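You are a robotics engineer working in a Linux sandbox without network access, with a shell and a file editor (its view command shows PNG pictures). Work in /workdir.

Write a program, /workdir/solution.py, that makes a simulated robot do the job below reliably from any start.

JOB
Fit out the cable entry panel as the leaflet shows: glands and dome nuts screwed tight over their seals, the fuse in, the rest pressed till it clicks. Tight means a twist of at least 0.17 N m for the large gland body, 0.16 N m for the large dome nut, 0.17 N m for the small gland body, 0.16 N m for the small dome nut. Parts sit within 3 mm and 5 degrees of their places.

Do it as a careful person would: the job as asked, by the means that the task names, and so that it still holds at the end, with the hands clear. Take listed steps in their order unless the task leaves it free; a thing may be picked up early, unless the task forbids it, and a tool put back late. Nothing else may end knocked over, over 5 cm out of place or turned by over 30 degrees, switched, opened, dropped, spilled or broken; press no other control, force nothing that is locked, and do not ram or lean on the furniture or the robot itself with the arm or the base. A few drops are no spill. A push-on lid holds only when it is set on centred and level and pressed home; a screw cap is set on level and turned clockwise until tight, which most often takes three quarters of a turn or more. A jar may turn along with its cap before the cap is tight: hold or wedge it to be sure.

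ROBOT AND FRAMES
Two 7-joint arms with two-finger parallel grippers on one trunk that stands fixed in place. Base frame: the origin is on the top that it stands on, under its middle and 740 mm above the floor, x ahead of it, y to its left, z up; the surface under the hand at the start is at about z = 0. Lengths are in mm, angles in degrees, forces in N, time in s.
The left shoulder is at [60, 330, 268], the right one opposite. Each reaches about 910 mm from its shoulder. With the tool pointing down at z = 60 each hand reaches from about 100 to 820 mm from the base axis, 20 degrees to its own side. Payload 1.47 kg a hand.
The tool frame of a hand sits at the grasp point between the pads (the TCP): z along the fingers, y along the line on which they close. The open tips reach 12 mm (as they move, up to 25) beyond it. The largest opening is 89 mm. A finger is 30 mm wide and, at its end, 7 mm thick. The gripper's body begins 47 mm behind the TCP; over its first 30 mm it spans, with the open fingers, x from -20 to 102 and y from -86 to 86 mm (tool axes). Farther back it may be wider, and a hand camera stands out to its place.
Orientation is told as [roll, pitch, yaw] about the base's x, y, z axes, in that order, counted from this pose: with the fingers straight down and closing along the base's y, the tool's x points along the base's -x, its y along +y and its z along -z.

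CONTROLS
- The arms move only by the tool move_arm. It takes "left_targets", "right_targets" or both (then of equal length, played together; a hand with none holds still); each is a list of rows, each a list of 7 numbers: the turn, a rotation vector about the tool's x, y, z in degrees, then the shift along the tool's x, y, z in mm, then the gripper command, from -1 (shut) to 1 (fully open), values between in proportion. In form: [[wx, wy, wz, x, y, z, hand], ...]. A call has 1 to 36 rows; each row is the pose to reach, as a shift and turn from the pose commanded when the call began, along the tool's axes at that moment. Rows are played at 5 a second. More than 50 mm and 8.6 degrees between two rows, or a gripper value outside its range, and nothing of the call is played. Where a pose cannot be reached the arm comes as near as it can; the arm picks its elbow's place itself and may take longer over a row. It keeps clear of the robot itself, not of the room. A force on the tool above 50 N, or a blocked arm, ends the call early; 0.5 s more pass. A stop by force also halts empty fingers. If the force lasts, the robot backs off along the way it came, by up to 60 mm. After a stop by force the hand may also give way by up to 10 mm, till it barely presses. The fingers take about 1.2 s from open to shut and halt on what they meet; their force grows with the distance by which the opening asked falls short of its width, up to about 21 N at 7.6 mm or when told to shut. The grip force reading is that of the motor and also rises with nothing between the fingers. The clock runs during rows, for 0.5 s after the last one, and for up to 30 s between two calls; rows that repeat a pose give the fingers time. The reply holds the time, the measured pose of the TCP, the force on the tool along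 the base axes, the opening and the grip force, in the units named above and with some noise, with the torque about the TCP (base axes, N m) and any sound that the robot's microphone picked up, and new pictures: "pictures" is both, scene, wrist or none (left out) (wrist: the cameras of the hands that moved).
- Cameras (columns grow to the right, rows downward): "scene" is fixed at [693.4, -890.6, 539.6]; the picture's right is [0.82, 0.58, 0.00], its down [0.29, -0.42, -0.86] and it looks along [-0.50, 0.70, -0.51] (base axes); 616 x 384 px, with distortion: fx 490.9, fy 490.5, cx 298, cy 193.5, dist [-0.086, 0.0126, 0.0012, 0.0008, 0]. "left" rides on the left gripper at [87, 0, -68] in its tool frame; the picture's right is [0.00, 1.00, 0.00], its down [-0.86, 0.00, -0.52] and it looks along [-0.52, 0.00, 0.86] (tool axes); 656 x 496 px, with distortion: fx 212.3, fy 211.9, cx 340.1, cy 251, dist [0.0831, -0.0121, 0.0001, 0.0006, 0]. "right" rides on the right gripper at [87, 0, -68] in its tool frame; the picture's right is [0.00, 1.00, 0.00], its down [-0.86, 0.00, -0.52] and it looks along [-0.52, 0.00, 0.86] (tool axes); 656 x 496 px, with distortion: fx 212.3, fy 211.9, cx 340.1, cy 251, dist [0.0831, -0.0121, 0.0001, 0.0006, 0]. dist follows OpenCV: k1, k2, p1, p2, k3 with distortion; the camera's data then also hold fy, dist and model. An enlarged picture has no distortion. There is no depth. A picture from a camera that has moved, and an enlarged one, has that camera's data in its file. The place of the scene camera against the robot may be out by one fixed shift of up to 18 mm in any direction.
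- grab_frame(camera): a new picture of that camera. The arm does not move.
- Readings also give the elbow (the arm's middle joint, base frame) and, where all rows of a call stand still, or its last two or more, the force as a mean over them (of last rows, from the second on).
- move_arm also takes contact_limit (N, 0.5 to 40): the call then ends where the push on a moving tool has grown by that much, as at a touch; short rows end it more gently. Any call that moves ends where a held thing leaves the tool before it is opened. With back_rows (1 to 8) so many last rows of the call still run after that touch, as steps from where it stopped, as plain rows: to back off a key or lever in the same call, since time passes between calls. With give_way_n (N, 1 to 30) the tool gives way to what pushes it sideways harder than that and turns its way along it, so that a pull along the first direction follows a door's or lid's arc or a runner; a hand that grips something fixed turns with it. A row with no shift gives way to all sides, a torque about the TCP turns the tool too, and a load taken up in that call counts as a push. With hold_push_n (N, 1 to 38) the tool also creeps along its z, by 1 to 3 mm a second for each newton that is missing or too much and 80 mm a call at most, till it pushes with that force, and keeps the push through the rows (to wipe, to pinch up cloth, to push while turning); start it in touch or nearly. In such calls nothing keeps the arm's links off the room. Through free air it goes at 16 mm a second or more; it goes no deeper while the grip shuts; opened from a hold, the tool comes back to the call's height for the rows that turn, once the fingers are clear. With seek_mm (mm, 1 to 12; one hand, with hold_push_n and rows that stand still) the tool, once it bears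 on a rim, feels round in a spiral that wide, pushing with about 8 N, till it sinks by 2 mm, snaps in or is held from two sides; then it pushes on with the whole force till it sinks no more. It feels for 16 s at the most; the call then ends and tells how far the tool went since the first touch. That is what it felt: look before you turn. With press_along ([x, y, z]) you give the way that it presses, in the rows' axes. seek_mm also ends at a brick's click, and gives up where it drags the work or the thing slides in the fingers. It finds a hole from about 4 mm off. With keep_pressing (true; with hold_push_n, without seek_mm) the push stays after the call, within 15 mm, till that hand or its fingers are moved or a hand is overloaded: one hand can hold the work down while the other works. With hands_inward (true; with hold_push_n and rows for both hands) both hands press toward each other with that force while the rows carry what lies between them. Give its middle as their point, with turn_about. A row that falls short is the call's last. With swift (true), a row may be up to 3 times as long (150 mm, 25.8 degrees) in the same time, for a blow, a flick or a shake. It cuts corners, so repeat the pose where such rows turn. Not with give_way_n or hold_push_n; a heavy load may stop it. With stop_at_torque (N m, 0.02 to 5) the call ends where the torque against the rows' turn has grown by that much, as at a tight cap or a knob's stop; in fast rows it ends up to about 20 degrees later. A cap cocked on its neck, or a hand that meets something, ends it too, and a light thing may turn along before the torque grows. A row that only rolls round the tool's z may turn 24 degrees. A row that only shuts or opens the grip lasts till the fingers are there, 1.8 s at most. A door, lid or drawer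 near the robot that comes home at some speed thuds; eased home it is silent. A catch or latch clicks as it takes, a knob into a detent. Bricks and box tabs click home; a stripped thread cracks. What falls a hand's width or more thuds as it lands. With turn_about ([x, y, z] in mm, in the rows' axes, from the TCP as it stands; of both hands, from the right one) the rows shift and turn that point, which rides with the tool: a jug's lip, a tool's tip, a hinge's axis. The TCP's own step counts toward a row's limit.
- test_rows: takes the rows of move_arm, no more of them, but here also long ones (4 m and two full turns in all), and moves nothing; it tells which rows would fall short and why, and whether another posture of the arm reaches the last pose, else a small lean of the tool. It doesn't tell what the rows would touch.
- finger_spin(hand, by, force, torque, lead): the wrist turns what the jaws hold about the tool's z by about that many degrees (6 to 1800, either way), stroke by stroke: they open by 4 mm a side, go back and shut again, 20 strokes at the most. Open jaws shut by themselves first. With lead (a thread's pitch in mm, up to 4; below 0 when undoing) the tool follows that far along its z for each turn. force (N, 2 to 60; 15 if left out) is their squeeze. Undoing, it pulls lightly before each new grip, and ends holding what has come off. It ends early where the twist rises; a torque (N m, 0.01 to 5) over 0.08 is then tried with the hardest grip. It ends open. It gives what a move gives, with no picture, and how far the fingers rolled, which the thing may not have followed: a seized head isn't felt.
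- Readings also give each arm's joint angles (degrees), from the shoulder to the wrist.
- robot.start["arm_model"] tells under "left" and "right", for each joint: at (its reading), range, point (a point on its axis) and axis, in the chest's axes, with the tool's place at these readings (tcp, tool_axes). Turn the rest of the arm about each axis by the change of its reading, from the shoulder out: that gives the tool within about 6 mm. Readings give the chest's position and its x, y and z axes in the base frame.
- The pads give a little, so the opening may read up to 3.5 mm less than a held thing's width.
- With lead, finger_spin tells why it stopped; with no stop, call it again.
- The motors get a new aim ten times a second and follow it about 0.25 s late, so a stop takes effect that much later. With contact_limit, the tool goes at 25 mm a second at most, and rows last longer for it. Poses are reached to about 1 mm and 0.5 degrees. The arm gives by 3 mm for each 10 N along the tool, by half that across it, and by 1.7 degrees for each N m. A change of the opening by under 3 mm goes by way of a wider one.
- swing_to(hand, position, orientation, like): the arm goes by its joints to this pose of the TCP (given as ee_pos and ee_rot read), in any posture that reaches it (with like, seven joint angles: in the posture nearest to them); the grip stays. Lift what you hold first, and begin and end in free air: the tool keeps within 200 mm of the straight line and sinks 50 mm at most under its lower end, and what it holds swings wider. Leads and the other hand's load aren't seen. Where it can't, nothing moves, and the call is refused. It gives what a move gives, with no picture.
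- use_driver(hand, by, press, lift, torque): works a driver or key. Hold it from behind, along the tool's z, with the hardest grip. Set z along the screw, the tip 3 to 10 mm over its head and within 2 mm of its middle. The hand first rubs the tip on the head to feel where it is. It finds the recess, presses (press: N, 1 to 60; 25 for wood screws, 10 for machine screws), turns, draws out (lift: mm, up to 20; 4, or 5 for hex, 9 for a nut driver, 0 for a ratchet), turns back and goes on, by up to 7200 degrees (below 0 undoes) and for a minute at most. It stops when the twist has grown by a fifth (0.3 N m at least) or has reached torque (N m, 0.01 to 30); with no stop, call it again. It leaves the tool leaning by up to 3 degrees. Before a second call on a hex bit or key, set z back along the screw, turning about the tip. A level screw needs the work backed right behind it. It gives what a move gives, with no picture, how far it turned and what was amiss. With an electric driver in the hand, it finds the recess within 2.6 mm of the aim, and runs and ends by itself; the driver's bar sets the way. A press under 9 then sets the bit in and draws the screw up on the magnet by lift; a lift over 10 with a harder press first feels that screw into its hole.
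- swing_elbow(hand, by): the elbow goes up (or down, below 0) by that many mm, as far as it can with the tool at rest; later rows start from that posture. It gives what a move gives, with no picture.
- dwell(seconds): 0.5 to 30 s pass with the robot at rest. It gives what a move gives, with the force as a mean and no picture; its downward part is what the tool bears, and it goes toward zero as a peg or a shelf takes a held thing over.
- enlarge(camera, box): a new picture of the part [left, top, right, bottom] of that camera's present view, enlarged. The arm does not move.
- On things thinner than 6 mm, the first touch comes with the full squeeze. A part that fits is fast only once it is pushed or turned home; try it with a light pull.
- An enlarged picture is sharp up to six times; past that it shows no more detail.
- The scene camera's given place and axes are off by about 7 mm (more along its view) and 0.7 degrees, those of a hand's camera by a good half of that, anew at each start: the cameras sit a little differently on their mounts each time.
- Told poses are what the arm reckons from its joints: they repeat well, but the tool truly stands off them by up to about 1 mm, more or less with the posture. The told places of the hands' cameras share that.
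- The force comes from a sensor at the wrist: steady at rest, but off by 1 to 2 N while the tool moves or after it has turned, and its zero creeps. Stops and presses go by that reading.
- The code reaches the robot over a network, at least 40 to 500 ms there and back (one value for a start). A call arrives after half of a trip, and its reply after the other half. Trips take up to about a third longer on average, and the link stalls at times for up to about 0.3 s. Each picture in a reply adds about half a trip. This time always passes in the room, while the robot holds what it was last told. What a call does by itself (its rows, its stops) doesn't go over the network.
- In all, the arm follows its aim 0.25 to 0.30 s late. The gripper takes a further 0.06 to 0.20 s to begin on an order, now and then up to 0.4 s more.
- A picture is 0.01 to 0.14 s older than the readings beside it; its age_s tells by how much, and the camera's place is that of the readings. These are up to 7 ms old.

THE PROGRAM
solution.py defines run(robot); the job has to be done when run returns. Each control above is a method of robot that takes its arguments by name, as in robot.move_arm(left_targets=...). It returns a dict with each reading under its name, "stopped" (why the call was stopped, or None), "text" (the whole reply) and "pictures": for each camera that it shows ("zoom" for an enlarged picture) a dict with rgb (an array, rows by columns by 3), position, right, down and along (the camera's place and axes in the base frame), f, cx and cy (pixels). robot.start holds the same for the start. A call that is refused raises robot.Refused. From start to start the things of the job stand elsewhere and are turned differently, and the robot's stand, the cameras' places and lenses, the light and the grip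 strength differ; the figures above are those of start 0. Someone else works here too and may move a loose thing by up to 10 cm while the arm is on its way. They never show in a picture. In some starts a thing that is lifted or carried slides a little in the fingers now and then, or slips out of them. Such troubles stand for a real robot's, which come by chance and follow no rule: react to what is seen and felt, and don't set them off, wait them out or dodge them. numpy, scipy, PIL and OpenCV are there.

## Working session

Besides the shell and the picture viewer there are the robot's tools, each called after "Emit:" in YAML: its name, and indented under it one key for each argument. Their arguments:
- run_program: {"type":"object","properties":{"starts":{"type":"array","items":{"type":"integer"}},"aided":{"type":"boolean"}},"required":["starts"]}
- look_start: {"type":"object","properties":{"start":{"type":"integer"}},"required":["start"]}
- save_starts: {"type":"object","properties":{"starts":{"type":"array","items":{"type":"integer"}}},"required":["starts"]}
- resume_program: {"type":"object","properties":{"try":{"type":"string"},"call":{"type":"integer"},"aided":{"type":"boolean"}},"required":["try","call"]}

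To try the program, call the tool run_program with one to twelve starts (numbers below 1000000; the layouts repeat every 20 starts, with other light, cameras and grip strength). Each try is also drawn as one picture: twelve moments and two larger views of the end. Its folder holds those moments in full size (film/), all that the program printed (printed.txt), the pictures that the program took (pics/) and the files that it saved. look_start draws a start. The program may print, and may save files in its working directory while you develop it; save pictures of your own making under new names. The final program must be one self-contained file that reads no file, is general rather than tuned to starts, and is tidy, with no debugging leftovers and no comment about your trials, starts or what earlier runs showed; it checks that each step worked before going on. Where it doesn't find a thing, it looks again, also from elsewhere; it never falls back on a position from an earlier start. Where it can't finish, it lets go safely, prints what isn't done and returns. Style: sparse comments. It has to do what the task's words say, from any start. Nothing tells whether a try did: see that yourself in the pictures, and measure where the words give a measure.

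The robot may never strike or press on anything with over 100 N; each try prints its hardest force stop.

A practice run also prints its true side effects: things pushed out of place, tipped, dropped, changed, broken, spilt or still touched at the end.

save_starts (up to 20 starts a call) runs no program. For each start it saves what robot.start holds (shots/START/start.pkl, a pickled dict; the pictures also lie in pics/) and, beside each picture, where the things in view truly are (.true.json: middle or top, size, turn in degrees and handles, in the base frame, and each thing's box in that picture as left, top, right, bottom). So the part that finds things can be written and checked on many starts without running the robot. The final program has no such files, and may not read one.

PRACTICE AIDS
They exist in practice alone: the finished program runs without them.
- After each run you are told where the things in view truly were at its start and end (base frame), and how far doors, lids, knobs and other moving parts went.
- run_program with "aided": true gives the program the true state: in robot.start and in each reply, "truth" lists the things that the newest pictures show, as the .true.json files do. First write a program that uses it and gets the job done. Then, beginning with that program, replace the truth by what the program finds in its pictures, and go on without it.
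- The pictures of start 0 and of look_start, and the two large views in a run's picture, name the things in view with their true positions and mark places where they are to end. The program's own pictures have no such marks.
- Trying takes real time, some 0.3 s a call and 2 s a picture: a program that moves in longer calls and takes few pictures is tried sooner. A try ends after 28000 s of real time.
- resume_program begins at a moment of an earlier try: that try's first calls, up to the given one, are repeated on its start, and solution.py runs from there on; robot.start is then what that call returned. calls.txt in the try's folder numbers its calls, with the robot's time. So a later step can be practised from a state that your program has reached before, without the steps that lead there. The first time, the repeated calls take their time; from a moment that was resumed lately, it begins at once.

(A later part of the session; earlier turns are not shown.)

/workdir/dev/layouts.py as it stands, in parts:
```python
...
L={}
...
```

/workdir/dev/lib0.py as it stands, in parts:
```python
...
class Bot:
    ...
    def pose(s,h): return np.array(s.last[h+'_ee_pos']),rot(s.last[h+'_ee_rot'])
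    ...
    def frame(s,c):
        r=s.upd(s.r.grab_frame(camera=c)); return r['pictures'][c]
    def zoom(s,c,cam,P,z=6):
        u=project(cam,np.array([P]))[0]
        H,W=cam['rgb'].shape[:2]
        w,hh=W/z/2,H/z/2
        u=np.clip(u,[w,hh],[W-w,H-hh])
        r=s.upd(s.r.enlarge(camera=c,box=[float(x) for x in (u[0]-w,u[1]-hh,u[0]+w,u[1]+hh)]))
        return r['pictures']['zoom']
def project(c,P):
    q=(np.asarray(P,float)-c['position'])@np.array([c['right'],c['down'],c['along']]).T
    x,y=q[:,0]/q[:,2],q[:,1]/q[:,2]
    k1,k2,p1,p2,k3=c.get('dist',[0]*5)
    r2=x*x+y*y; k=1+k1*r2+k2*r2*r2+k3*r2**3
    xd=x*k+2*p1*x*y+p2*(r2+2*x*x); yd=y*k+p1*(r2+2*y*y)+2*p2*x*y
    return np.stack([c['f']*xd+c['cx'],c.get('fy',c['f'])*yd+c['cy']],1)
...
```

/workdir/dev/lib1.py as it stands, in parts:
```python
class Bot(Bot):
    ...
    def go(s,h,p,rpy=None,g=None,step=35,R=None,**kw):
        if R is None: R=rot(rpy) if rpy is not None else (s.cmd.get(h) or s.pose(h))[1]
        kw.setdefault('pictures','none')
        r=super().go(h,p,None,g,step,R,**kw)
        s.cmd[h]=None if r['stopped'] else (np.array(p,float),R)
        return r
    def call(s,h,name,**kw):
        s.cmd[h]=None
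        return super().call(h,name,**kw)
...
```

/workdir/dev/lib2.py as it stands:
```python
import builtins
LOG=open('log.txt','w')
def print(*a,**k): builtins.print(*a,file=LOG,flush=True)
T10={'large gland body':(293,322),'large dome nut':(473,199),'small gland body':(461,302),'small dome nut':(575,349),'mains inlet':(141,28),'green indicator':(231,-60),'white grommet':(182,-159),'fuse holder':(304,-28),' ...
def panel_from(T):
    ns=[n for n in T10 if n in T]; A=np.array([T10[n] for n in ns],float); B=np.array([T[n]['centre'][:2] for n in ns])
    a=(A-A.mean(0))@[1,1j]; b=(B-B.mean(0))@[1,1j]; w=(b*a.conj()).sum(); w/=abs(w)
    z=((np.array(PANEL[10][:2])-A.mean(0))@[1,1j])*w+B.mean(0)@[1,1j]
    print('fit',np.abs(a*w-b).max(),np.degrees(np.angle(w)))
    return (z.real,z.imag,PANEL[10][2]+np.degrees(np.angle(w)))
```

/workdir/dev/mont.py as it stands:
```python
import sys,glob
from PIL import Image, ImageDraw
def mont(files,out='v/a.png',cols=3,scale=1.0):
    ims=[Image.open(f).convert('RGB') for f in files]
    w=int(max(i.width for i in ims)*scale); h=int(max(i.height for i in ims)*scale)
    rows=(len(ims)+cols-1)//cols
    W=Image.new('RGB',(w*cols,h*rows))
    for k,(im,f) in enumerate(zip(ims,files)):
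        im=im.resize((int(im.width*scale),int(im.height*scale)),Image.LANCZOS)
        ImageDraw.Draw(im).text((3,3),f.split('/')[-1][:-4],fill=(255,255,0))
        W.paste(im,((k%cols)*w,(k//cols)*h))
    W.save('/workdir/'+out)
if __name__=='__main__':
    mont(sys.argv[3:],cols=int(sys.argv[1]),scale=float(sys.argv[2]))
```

View /workdir/v/a.png

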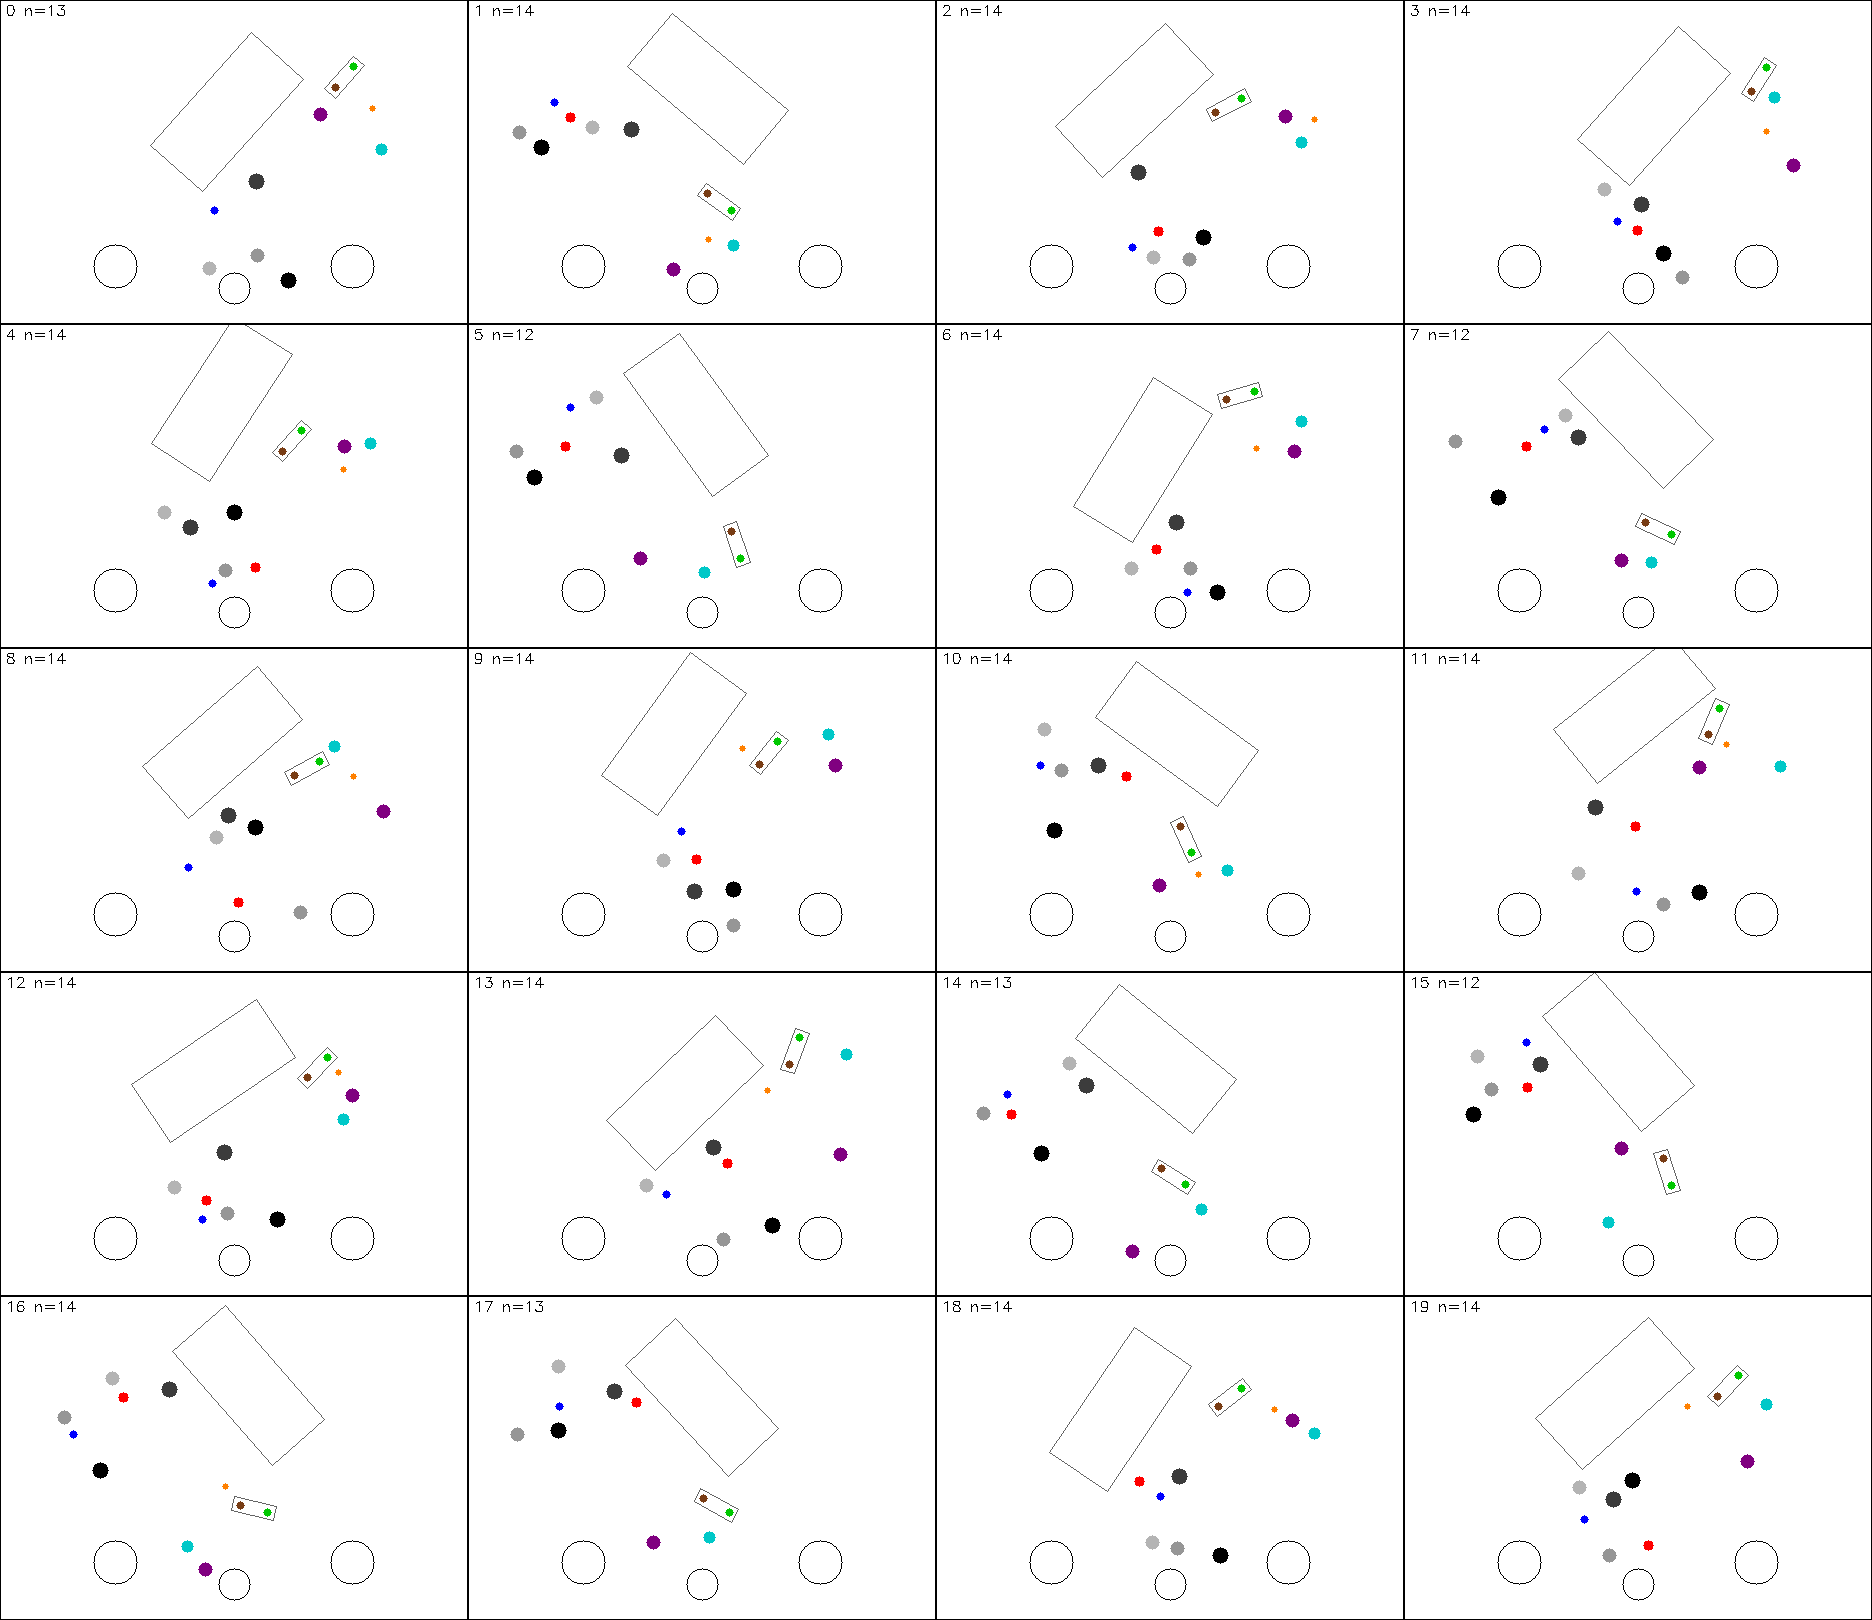

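```bash
cd /workdir
cat > dev/x_survey.py <<'E'
SH={'left':np.array([60,330.]),'right':np.array([60,-330.])}
SG={'left':1,'right':-1}
def wrap(a): return (a+180)%360-180
def like(h,p,yaw):
    d=np.array(p[:2])-SH[h]; az=np.degrees(np.arctan2(d[1],d[0]))
    return [float(v) for v in (-SG[h]*az,0,0,100,0,80,SG[h]*wrap(yaw-az-180))]
def pol(h,r,az,z):
    a=np.radians(az); return np.array([*(SH[h]+r*np.array([np.cos(a),np.sin(a)])),z])
def run(robot):
    b=Bot(robot); T=b.truth; T0=dict(T)
    h='right' if T['leaflet']['yaw']>-90 and T['leaflet']['yaw']<0 else 'left'; o='left' if h=='right' else 'right'
    print('arm',h,T['leaflet'])
    data={'arm':h,'views':[],'close':[]}
    def swing(h,p,yaw):
        try:
            r=b.call(h,'swing_to',hand=h,position=[float(v) for v in p],orientation=[0,0,float(wrap(yaw))],like=like(h,p,yaw)); print('   q',r[h+'_joint angles']); return True
        except robot.Refused as e: print('REFUSED',e); return False
    for k in (h,o):
        p,R=b.pose(k); b.go(k,[p[0],p[1],380],R=R)
    az=SG[o]*60; swing(o,pol(o,350,az,380),az+180)
    for a in (35,-10,-55,-90):
        az=SG[h]*a
        if swing(h,pol(h,430,az,340),az+180):
            c=b.frame(h); data['views'].append(c)
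    c=b.frame('scene'); data['scene']=c
    b.zoom('scene',c,[0,0,120],3); b.zoom('scene',c,b.pose(h)[0]+[0,0,110],3)
    data['truth']=dict(T)
    az=SG[h]*-55; swing(h,pol(h,330,az,340),az+180)
    p0,R0_=b.pose(h)
    for n,t in T.items():
        if n in('leaflet','parts block'): continue
        c=np.array(t['centre']); d=c[:2]-SH[h]; az=np.degrees(np.arctan2(d[1],d[0])); out=[]
        if np.hypot(*c[:2])>190 and 230<np.hypot(*d)<560: continue
        for q in range(-150,151,50):
            P=np.array([c[0],c[1],28]); y0=SG[h]*-55+180; y1=az+180+q
            rows=[]
            for f,z in((.33,340),(.67,340),(1,340),(1,150),(1,28)):
                p=p0+(P-p0)*f; p[2]=z
                rows.append([0,0,float(-(y1-y0)*f),*map(float,R0_.T@(p-p0)),0.])
            r=robot.test_rows(**{h+'_targets':rows}); print('TEST',n,c[:2],round(np.hypot(*d)),q,r['text'][:260].replace('\n',' | '))
    pickle.dump(data,open('data.pkl','wb'))
E
cat dev/lib0.py dev/lib1.py dev/lib2.py dev/x_survey.py > solution.py; python3 -c "
import sys; sys.path.insert(0,'dev')
from layouts import L
for s in range(20): print(s,L[s]['leaflet']['centre'],L[s]['leaflet']['yaw'],set(t['foot_top_z'][0] for t in L[s].values()))"
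```

```text
0 [488.0, 20.0, 133.0] -42.0 {0.0, 4.0}
1 [553.0, -17.0, 133.0] -130.0 {0.0, 4.0}
2 [521.0, 99.0, 133.0] -47.0 {0.0, 4.0}
3 [505.0, -44.0, 133.0] -42.0 {0.0, 4.0}
4 [591.0, 34.0, 133.0] -33.0 {0.0, 4.0}
5 [548.0, 17.0, 133.0] -144.0 {0.0, 4.0}
6 [421.0, 75.0, 133.0] -32.0 {0.0, 4.0}
7 [562.0, 5.0, 133.0] -136.0 {0.0, 4.0}
8 [537.0, 31.0, 133.0] -49.0 {0.0, 4.0}
9 [560.0, 77.0, 133.0] -36.0 {0.0, 4.0}
10 [561.0, -20.0, 133.0] -126.0 {0.0, 4.0}
11 [631.0, 10.0, 133.0] -51.0 {0.0, 4.0}
12 [525.0, 57.0, 133.0] -56.0 {0.0, 4.0}
13 [464.0, 46.0, 133.0] -46.0 {0.0, 4.0}
14 [558.0, 39.0, 133.0] -129.0 {0.0, 4.0}
15 [580.0, 55.0, 133.0] -139.0 {0.0, 4.0}
16 [552.0, -41.0, 133.0] -139.0 {0.0, 4.0}
17 [519.0, 0.0, 133.0] -137.0 {0.0, 4.0}
18 [485.0, 137.0, 133.0] -34.0 {0.0, 4.0}
19 [529.0, 63.0, 133.0] -48.0 {0.0, 4.0}
```

Emit:
run_program:
  starts: [6,14]
  aided: true

```text
start 6: the program ran to its end; ended at 22 s after 57 calls; force stops 1, the hardest at 50 N; side effects: none; picture: runs/013_start6/film.png
truly, at the start (base frame, mm): red gland seal middle [175.0, 38.0, 11.0], turned -77.0 degrees; blue gland seal middle [54.0, -48.0, 11.0], turned -14.0 degrees; fuse middle [601.0, -195.0, 20.0], turned -74.0 degrees; large gland body middle [53.0, -131.0, 16.0], turned -31.0 degrees; large dome nut middle [249.0, -17.0, 11.0], turned 5.0 degrees; small gland body middle [121.0, -57.0, 16.0], turned -37.0 degrees; small dome nut middle [120.0, 106.0, 11.0], turned -2.0 degrees; mains inlet middle [446.0, -345.0, 14.0], turned -42.0 degrees; green indicator middle [612.0, -234.0, 22.0], turned -74.0 degrees; white grommet middle [530.0, -364.0, 9.0], turned -28.0 degrees; fuse holder middle [590.0, -157.0, 20.0], turned -74.0 degrees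; fuse cap middle [455.0, -239.0, 7.0], turned -18.0 degrees; parts block middle [601.0, -195.0, 8.0], turned -74.0 degrees; leaflet middle [421.0, 75.0, 133.0], turned -32.0 degrees
truly, at the end (base frame, mm): red gland seal middle [175.0, 38.0, 11.0], turned -77.0 degrees; blue gland seal middle [54.0, -48.0, 11.0], turned -14.0 degrees; fuse middle [601.0, -195.0, 20.0], turned -74.0 degrees; large gland body middle [53.0, -131.0, 16.0], turned -31.0 degrees; large dome nut middle [249.0, -17.0, 11.0], turned 5.0 degrees; small gland body middle [121.0, -57.0, 16.0], turned -37.0 degrees; small dome nut middle [120.0, 106.0, 11.0], turned -2.0 degrees; mains inlet middle [446.0, -345.0, 14.0], turned -42.0 degrees; green indicator middle [612.0, -234.0, 22.0], turned -74.0 degrees; white grommet middle [530.0, -364.0, 9.0], turned -28.0 degrees; fuse holder middle [590.0, -157.0, 20.0], turned -74.0 degrees; fuse cap middle [455.0, -239.0, 7.0], turned -18.0 degrees; leaflet middle [421.0, 75.0, 133.0], turned -32.0 degrees

start 14: the program ran to its end; ended at 22 s after 36 calls; force stops 1, the hardest at 50 N; side effects: none; picture: runs/013_start14/film.png
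truly, at the start (base frame, mm): red gland seal middle [404.0, 441.0, 11.0], turned -130.0 degrees; blue gland seal middle [459.0, 451.0, 11.0], turned -104.0 degrees; fuse middle [231.0, -9.0, 20.0], turned -122.0 degrees; large gland body middle [295.0, 356.0, 16.0], turned -144.0 degrees; large dome nut middle [486.0, 231.0, 11.0], turned -74.0 degrees; small gland body middle [407.0, 518.0, 16.0], turned -140.0 degrees; small dome nut middle [545.0, 278.0, 11.0], turned -108.0 degrees; mains inlet middle [24.0, 104.0, 14.0], turned -82.0 degrees; green indicator middle [210.0, -43.0, 22.0], turned -122.0 degrees; white grommet middle [140.0, -87.0, 9.0], turned -156.0 degrees; fuse holder middle [253.0, 25.0, 20.0], turned -122.0 degrees; leaflet middle [558.0, 39.0, 133.0], turned -129.0 degrees; parts block middle [231.0, -9.0, 8.0], turned -122.0 degrees
truly, at the end (base frame, mm): red gland seal middle [404.0, 441.0, 11.0], turned -130.0 degrees; blue gland seal middle [459.0, 451.0, 11.0], turned -104.0 degrees; fuse middle [231.0, -9.0, 20.0], turned -122.0 degrees; large gland body middle [295.0, 356.0, 16.0], turned -144.0 degrees; large dome nut middle [486.0, 231.0, 11.0], turned -74.0 degrees; small gland body middle [407.0, 518.0, 16.0], turned -140.0 degrees; small dome nut middle [545.0, 278.0, 11.0], turned -108.0 degrees; mains inlet middle [24.0, 104.0, 14.0], turned -82.0 degrees; green indicator middle [210.0, -43.0, 22.0], turned -122.0 degrees; white grommet middle [140.0, -87.0, 9.0], turned -156.0 degrees; fuse holder middle [253.0, 25.0, 20.0], turned -122.0 degrees; fuse cap middle [142.0, 44.0, 7.0], turned -155.0 degrees; parts block middle [231.0, -9.0, 8.0], turned -122.0 degrees; leaflet middle [558.0, 39.0, 133.0], turned -129.0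 degrees
```

```bash
cd /workdir; cut -c1-420 runs/013_start6/log.txt | head -60
```

```text
arm right {'name': 'leaflet', 'centre': [421.0, 75.0, 133.0], 'size': [420.0, 193.0, 265.0], 'yaw': -32.0, 'tilt': 0, 'foot_top_z': [0.0, 265.0]}
go [ 665.3 -330.1  380. ] > 1.6 [665.4, -330.0, 380.0] [-0.1, 0.0, 0.0] F [0.0, -0.2, -0.5] M [0.03, 0.01, -0.01] o 88.9 0.0  
go [462.8  -5.1 380. ] > 2.6 [462.5, -5.3, 380.4] [0.0, 0.0, 0.0] F [-0.1, 0.0, 0.2] M [0.0, -0.01, 0.0] o 88.9 0.0  
swing_to {'position': [235.00000000000003, 633.1088913245535, 380.0], 'orientation': [0, 0, -120.0], 'like': [-59.99999999999999, 0.0, 0.0, 100.0, 0.0, 80.0, 0.0]} > 4.4 [521.1, 177.7, 388.3] [0.2, -0.6, 52.5] F [-1.4, -3.8, -0.5] M [0.28, -0.08, -0.17] o 88.9 0.0 stopped (left hand): the force on the tool passed its limit at 50 N (t ['stops so far: 1, the hardest at 50 N']
   q [22.9, 2.9, -4.5, 87.2, -0.4, 89.9, -109.1]
swing_to {'position': [412.2353790442665, -576.6378676309498, 340.0], 'orientation': [0, 0, 145.0], 'like': [-35.0, 0.0, 0.0, 100.0, 0.0, 80.0, -0.0]} > 8.6 [412.5, -576.3, 340.3] [0.0, 0.1, 144.9] F [2.7, -1.0, -1.8] M [0.12, 0.4, 0.03] o 88.9 0.1  ['stops so far: 1, the hardest at 50 N']
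   q [-28.9, -9.6, -5.5, 108.8, -0.9, 80.6, 0.9]
swing_to {'position': [483.46733379524943, -255.33128360321996, 340.0], 'orientation': [0, 0, -170.0], 'like': [10.0, 0.0, 0.0, 100.0, 0.0, 80.0, -0.0]} > 10.4 [483.0, -254.5, 339.4] [0.0, 0.0, -170.0] F [2.1, -0.8, -1.9] M [0.08, 0.31, 0.01] o 88.9 0.0  ['stops so far: 1, the hardest at 50 N']
   q [9.0, -9.5, 1.0, 108.9, 0.2, 80.6, 0.0]
swing_to {'position': [306.6378676309498, 22.235379044266494, 340.0], 'orientation': [0, 0, -125.0], 'like': [55.00000000000001, 0.0, 0.0, 100.0, 0.0, 80.0, -0.0]} > 13.0 [307.1, 21.6, 339.7] [0.0, -0.2, -125.0] F [2.4, -1.1, -1.9] M [0.12, 0.36, 0.01] o 88.9 0.0  ['stops so far: 1, the hardest at 50 N']
   q [52.0, -9.4, 2.7, 108.7, 0.4, 80.9, -0.4]
swing_to {'position': [60.00000000000003, 100.0, 340.0], 'orientation': [0, 0, -90.0], 'like': [90.0, 0.0, 0.0, 100.0, 0.0, 80.0, -0.0]} > 14.8 [60.2, 99.3, 339.6] [0.2, 0.1, -89.9] F [2.1, -0.6, -1.3] M [0.07, 0.32, 0.02] o 88.9 0.2  ['stops so far: 1, the hardest at 50 N']
   q [87.1, -9.7, 2.7, 109.1, 0.3, 80.5, -0.5]
swing_to {'position': [249.28022399584523, -59.67982538463269, 340.0], 'orientation': [0, 0, -125.0], 'like': [55.0, 0.0, 0.0, 100.0, 0.0, 80.0, -0.0]} > 17.8 [248.6, -59.2, 339.9] [-0.1, 0.1, -125.0] F [2.5, -1.1, -1.7] M [0.14, 0.37, 0.01] o 88.9 0.1  ['stops so far: 1, the hardest at 50 N']
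   q [53.3, -28.9, 1.3, 125.6, 0.7, 83.1, -0.6]
TEST red gland seal [175.  38.] 386 -150 every row is in reach
TEST red gland seal [175.  38.] 386 -100 every row is in reach
TEST red gland seal [175.  38.] 386 -50 every row is in reach
TEST red gland seal [175.  38.] 386 0 every row is in reach
TEST red gland seal [175.  38.] 386 50 every row is in reach
TEST red gland seal [175.  38.] 386 100 every row is in reach
TEST red gland seal [175.  38.] 386 150 every row is in reach
TEST blue gland seal [ 54. -48.] 282 -150 right hand would fall short: row 5 (row 5: the arm would meet the robot's body; short by 17.0 mm and 0.0 degrees; no clear posture reaches the last pose from here; it does with the tool turned by [-8.0, 13.0, 0.0] degrees about the base axes)
TEST blue gland seal [ 54. -48.] 282 -100 right hand would fall short: row 5 (row 5: the arm would meet the robot's body; short by 34.0 mm and 0.0 degrees; no clear posture reaches the last pose from here)
TEST blue gland seal [ 54. -48.] 282 -50 right hand would fall short: row 5 (row 5: the arm would meet the robot's body; short by 106.0 mm and 0.0 degrees; no clear posture reaches the last pose from here)
TEST blue gland seal [ 54. -48.] 282 0 right hand would fall short: row 5 (row 5: the arm would meet the robot's body; short by 37.0 mm and 0.0 degrees; no clear posture reaches the last pose from here)
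TEST blue gland seal [ 54. -48.] 282 50 right hand would fall short: row 4, 5 (row 4: the arm would meet the robot's body; short by 73.0 mm and 0.0 degrees; no clear posture reaches the last pose from here; it does with the tool turned by [-3.0, 30.0, 0.0] degrees about the base axes)
TEST blue gland seal [ 54. -48.] 282 100 right hand would fall short: row 5 (row 5: the arm would meet the robot's body; short by 79.0 mm and 0.0 degrees; no clear posture reaches the last pose from here)
TEST blue gland seal [ 54. -48.] 282 150 right hand would fall short: row 4, 5 (row 4: the arm would meet the robot's body; short by 37.0 mm and 0.0 degrees; no clear posture reaches the last pose from here)
TEST large gland body [  53. -131.] 199 -150 every row is in reach
TEST large gland body [  53. -131.] 199 -100 every row is in reach
TEST large gland body [  53. -131.] 199 -50 every row is in reach
TEST large gland body [  53. -131.] 199 0 every row is in reach
TEST large gland body [  53. -131.] 199 50 every row is in reach
TEST large gland body [  53. -131.] 199 100 every row is in reach
TEST large gland body [  53. -131.] 199 150 every row is in reach
TEST small gland body [121. -57.] 280 -150 every row is in reach
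TEST small gland body [121. -57.] 280 -100 every row is in reach
TEST small gland body [121. -57.] 280 -50 every row is in reach
TEST small gland body [121. -57.] 280 0 every row is in reach
TEST small gland body [121. -57.] 280 50 every row is in reach
TEST small gland body [121. -57.] 280 100 every row is in reach
TEST small gland body [121. -57.] 280 150 every row is in reach
TEST small dome nut [120. 106.] 440 -150 every row is in reach
TEST small dome nut [120. 106.] 440 -100 every row is in reach
TEST small dome nut [120. 106.] 440 -50 every row is in reach
TEST small dome nut [120. 106.] 440 0 every row is in reach
TEST small dome nut [120. 106.] 440 50 every row is in reach
TEST small dome nut [120. 106.] 440 100 every row is in reach
TEST small dome nut [120. 106.] 440 150 every row is in reach
TEST green indicator [ 612. -234.] 560 -150 every row is in reach
TEST green indicator [ 612. -234.] 560 -100 every row is in reach
TEST green indicator [ 612. -234.] 560 -50 every row is in reach
TEST green indicator [ 612. -234.] 560 0 every row is in reach
TEST green indicator [ 612. -234.] 560 50 every row is in reach
TEST green indicator [ 612. -234.] 560 100 every row is in reach
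TEST green indicator [ 612. -234.] 560 150 every row is in reach
```

View /workdir/runs/013_start6/film.png

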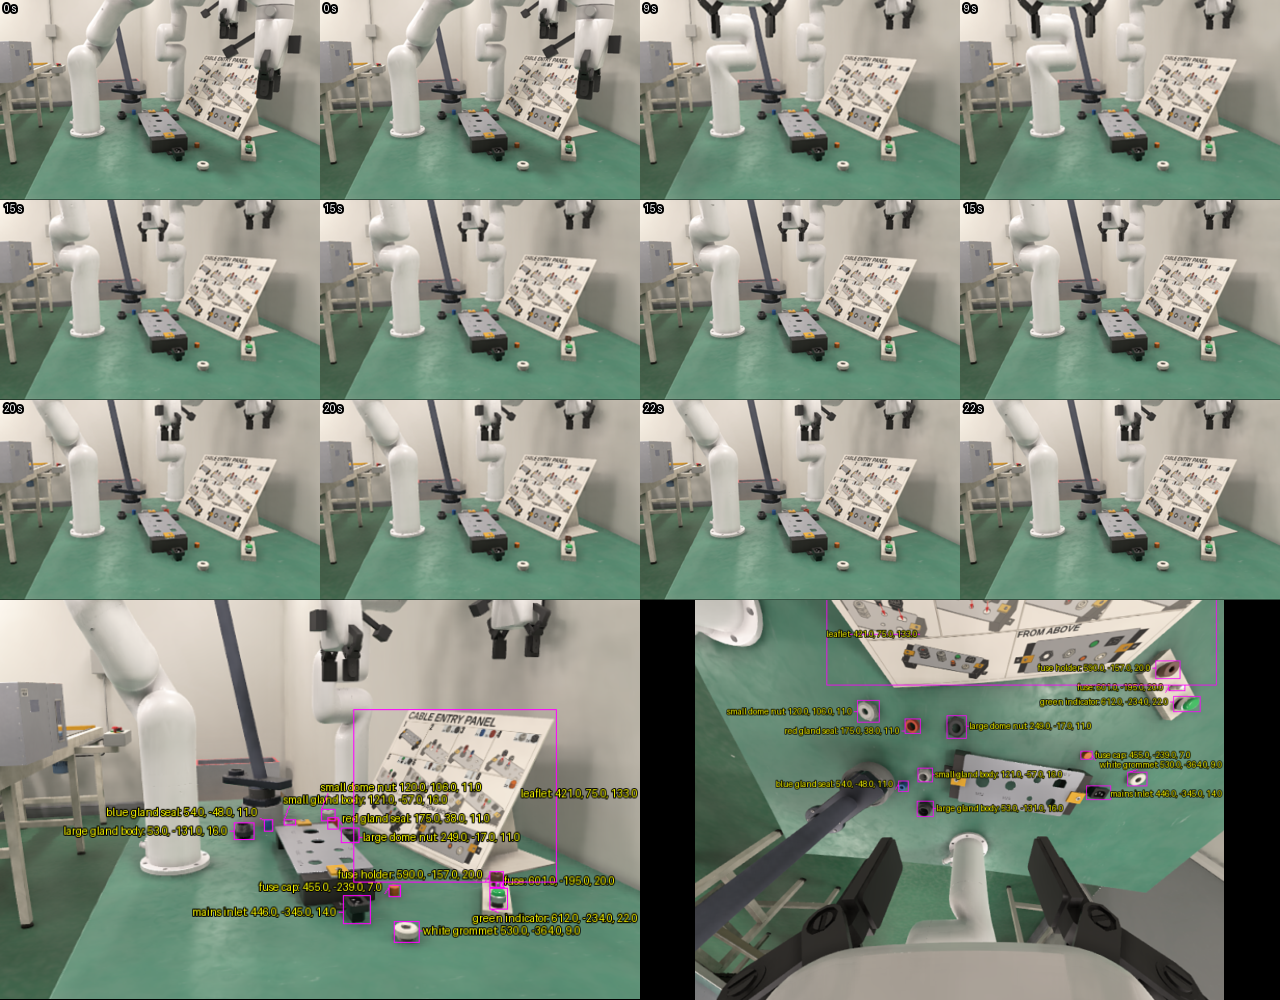

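```bash
cd /workdir; ls runs/013_start6/pics runs/013_start14/pics | grep png | tr '\n' ' '; grep -v "every row" runs/013_start14/log.txt | cut -c1-330 | grep -E "TEST|stopped|REF"; python3 dev/mont.py 3 0.9 $(ls runs/013_start6/pics/*.png | grep -v 000_ | head -6) $(ls runs/013_start14/pics/*.png | grep -v 000_ | head -6)
```

```text
000_left.png 000_right.png 000_scene.png 006_left.png 008_left.png 011_left.png 013_left.png 014_scene.png 015_zoom.png 016_zoom.png 000_left.png 000_right.png 000_scene.png 006_right.png 008_right.png 010_right.png 013_right.png 014_scene.png 015_zoom.png 016_zoom.png swing_to {'position': [235.00000000000003, -633.1088913245535, 380.0], 'orientation': [0, 0, 120.0], 'like': [-59.99999999999999, 0.0, 0.0, 100.0, 0.0, 80.0, -0.0]} > 4.2 [545.4, -152.8, 398.0] [0.2, -0.8, -59.6] F [-1.3, 3.0, -0.7] M [-0.21, 0.01, 0.01] o 88.9 0.0 stopped (right hand): the force on the tool passed its limit at 
TEST mains inlet [ 24. 104.] 229 -100 left hand would fall short: row 5 (row 5: the arm would meet the robot's body; short by 27.0 mm and 0.0 degrees; no clear posture reaches the last pose from here)
TEST mains inlet [ 24. 104.] 229 0 left hand would fall short: row 5 (row 5: the arm would meet the robot's body; short by 83.0 mm and 0.0 degrees; no clear posture reaches the last pose from here; it does with the tool turned by [-24.0, -18.0, 0.0] degrees about the base axes)
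TEST mains inlet [ 24. 104.] 229 100 left hand would fall short: row 5 (row 5: the arm would meet the robot's body; short by 31.0 mm and 0.0 degrees; no clear posture reaches the last pose from here)
```

View /workdir/v/a.png

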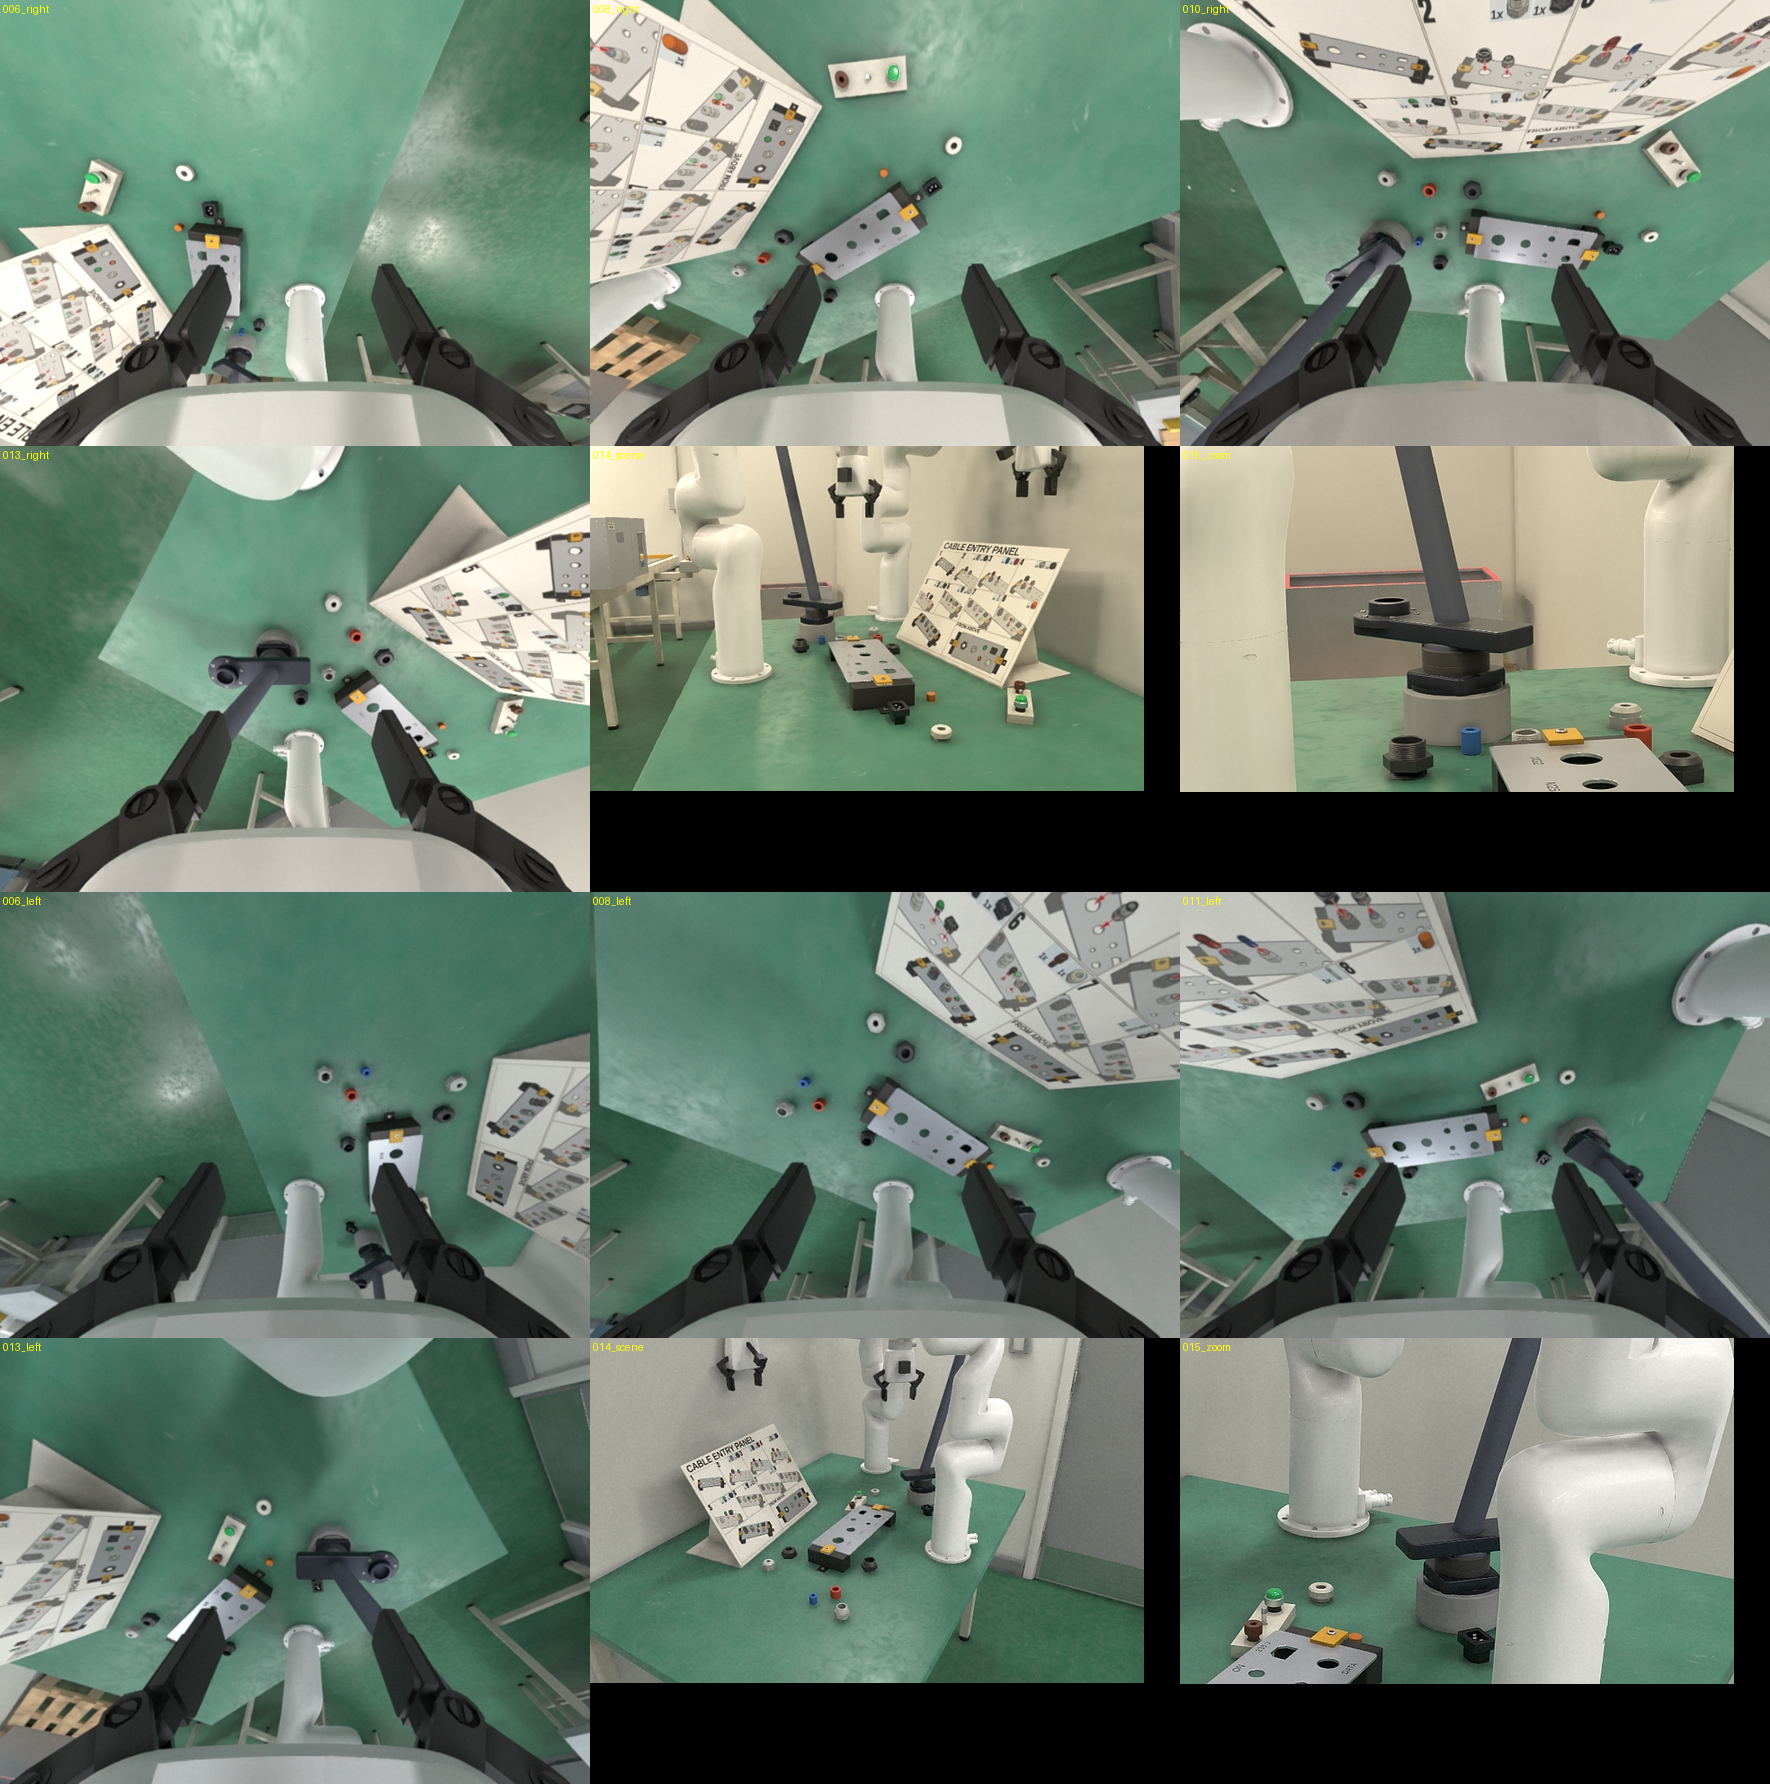

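```bash
cd /workdir
python3 dev/mont.py 2 1 runs/013_start6/pics/016_zoom.png runs/013_start14/pics/016_zoom.png; python3 - <<'E'
import sys; sys.path.insert(0,'/workdir/dev')
from lib0 import *
import cv2
ims=[]
for s in (6,14):
    d=pickle.load(open(f'/workdir/runs/013_start{s}/data.pkl','rb'))
    c=d['views'][3]; print({k:v for k,v in c.items() if k!='rgb'})
    for z in (100,):
        X,Y=np.meshgrid(np.arange(-200,200,.8),np.arange(200,-200,-.8))
        u=project(c,np.c_[X.ravel(),Y.ravel(),np.full(X.size,z)]).astype(np.float32).reshape(*X.shape,2)
        im=cv2.remap(c['rgb'],u[...,0],u[...,1],cv2.INTER_CUBIC)
        for k in range(0,500,125): cv2.line(im,(k,0),(k,499),(255,255,0),1); cv2.line(im,(0,k),(499,k),(255,255,0),1)
        ims.append(im)
a=np.array(Image.open('/workdir/v/a.png')); b=np.hstack(ims); W=max(a.shape[1],b.shape[1])
Image.fromarray(np.vstack([np.pad(x,((0,0),(0,W-x.shape[1]),(0,0))) for x in (a,b)])).save('/workdir/v/a.png')
E
```

```text
{'position': array([ 59.7, 186.7, 407.7]), 'right': array([1.    , 0.0016, 0.0011]), 'down': array([ 8.000e-04, -8.574e-01,  5.147e-01]), 'along': array([ 0.0018, -0.5147, -0.8574]), 'f': 212.3, 'cx': 340.1, 'cy': 251.0, 'fy': 211.9, 'dist': array([ 0.0831, -0.0121,  0.0001,  0.0006,  0.    ]), 'model': 'radial', 'age_s': 0.034}
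{'position': array([  61.2, -187.6,  407.2]), 'right': array([-1.e+00, -4.e-04,  6.e-04]), 'down': array([-0.    ,  0.8548,  0.5189]), 'along': array([-8.000e-04,  5.189e-01, -8.548e-01]), 'f': 212.3, 'cx': 340.1, 'cy': 251.0, 'fy': 211.9, 'dist': array([ 0.0831, -0.0121,  0.0001,  0.0006,  0.    ]), 'model': 'radial', 'age_s': 0.077}
```

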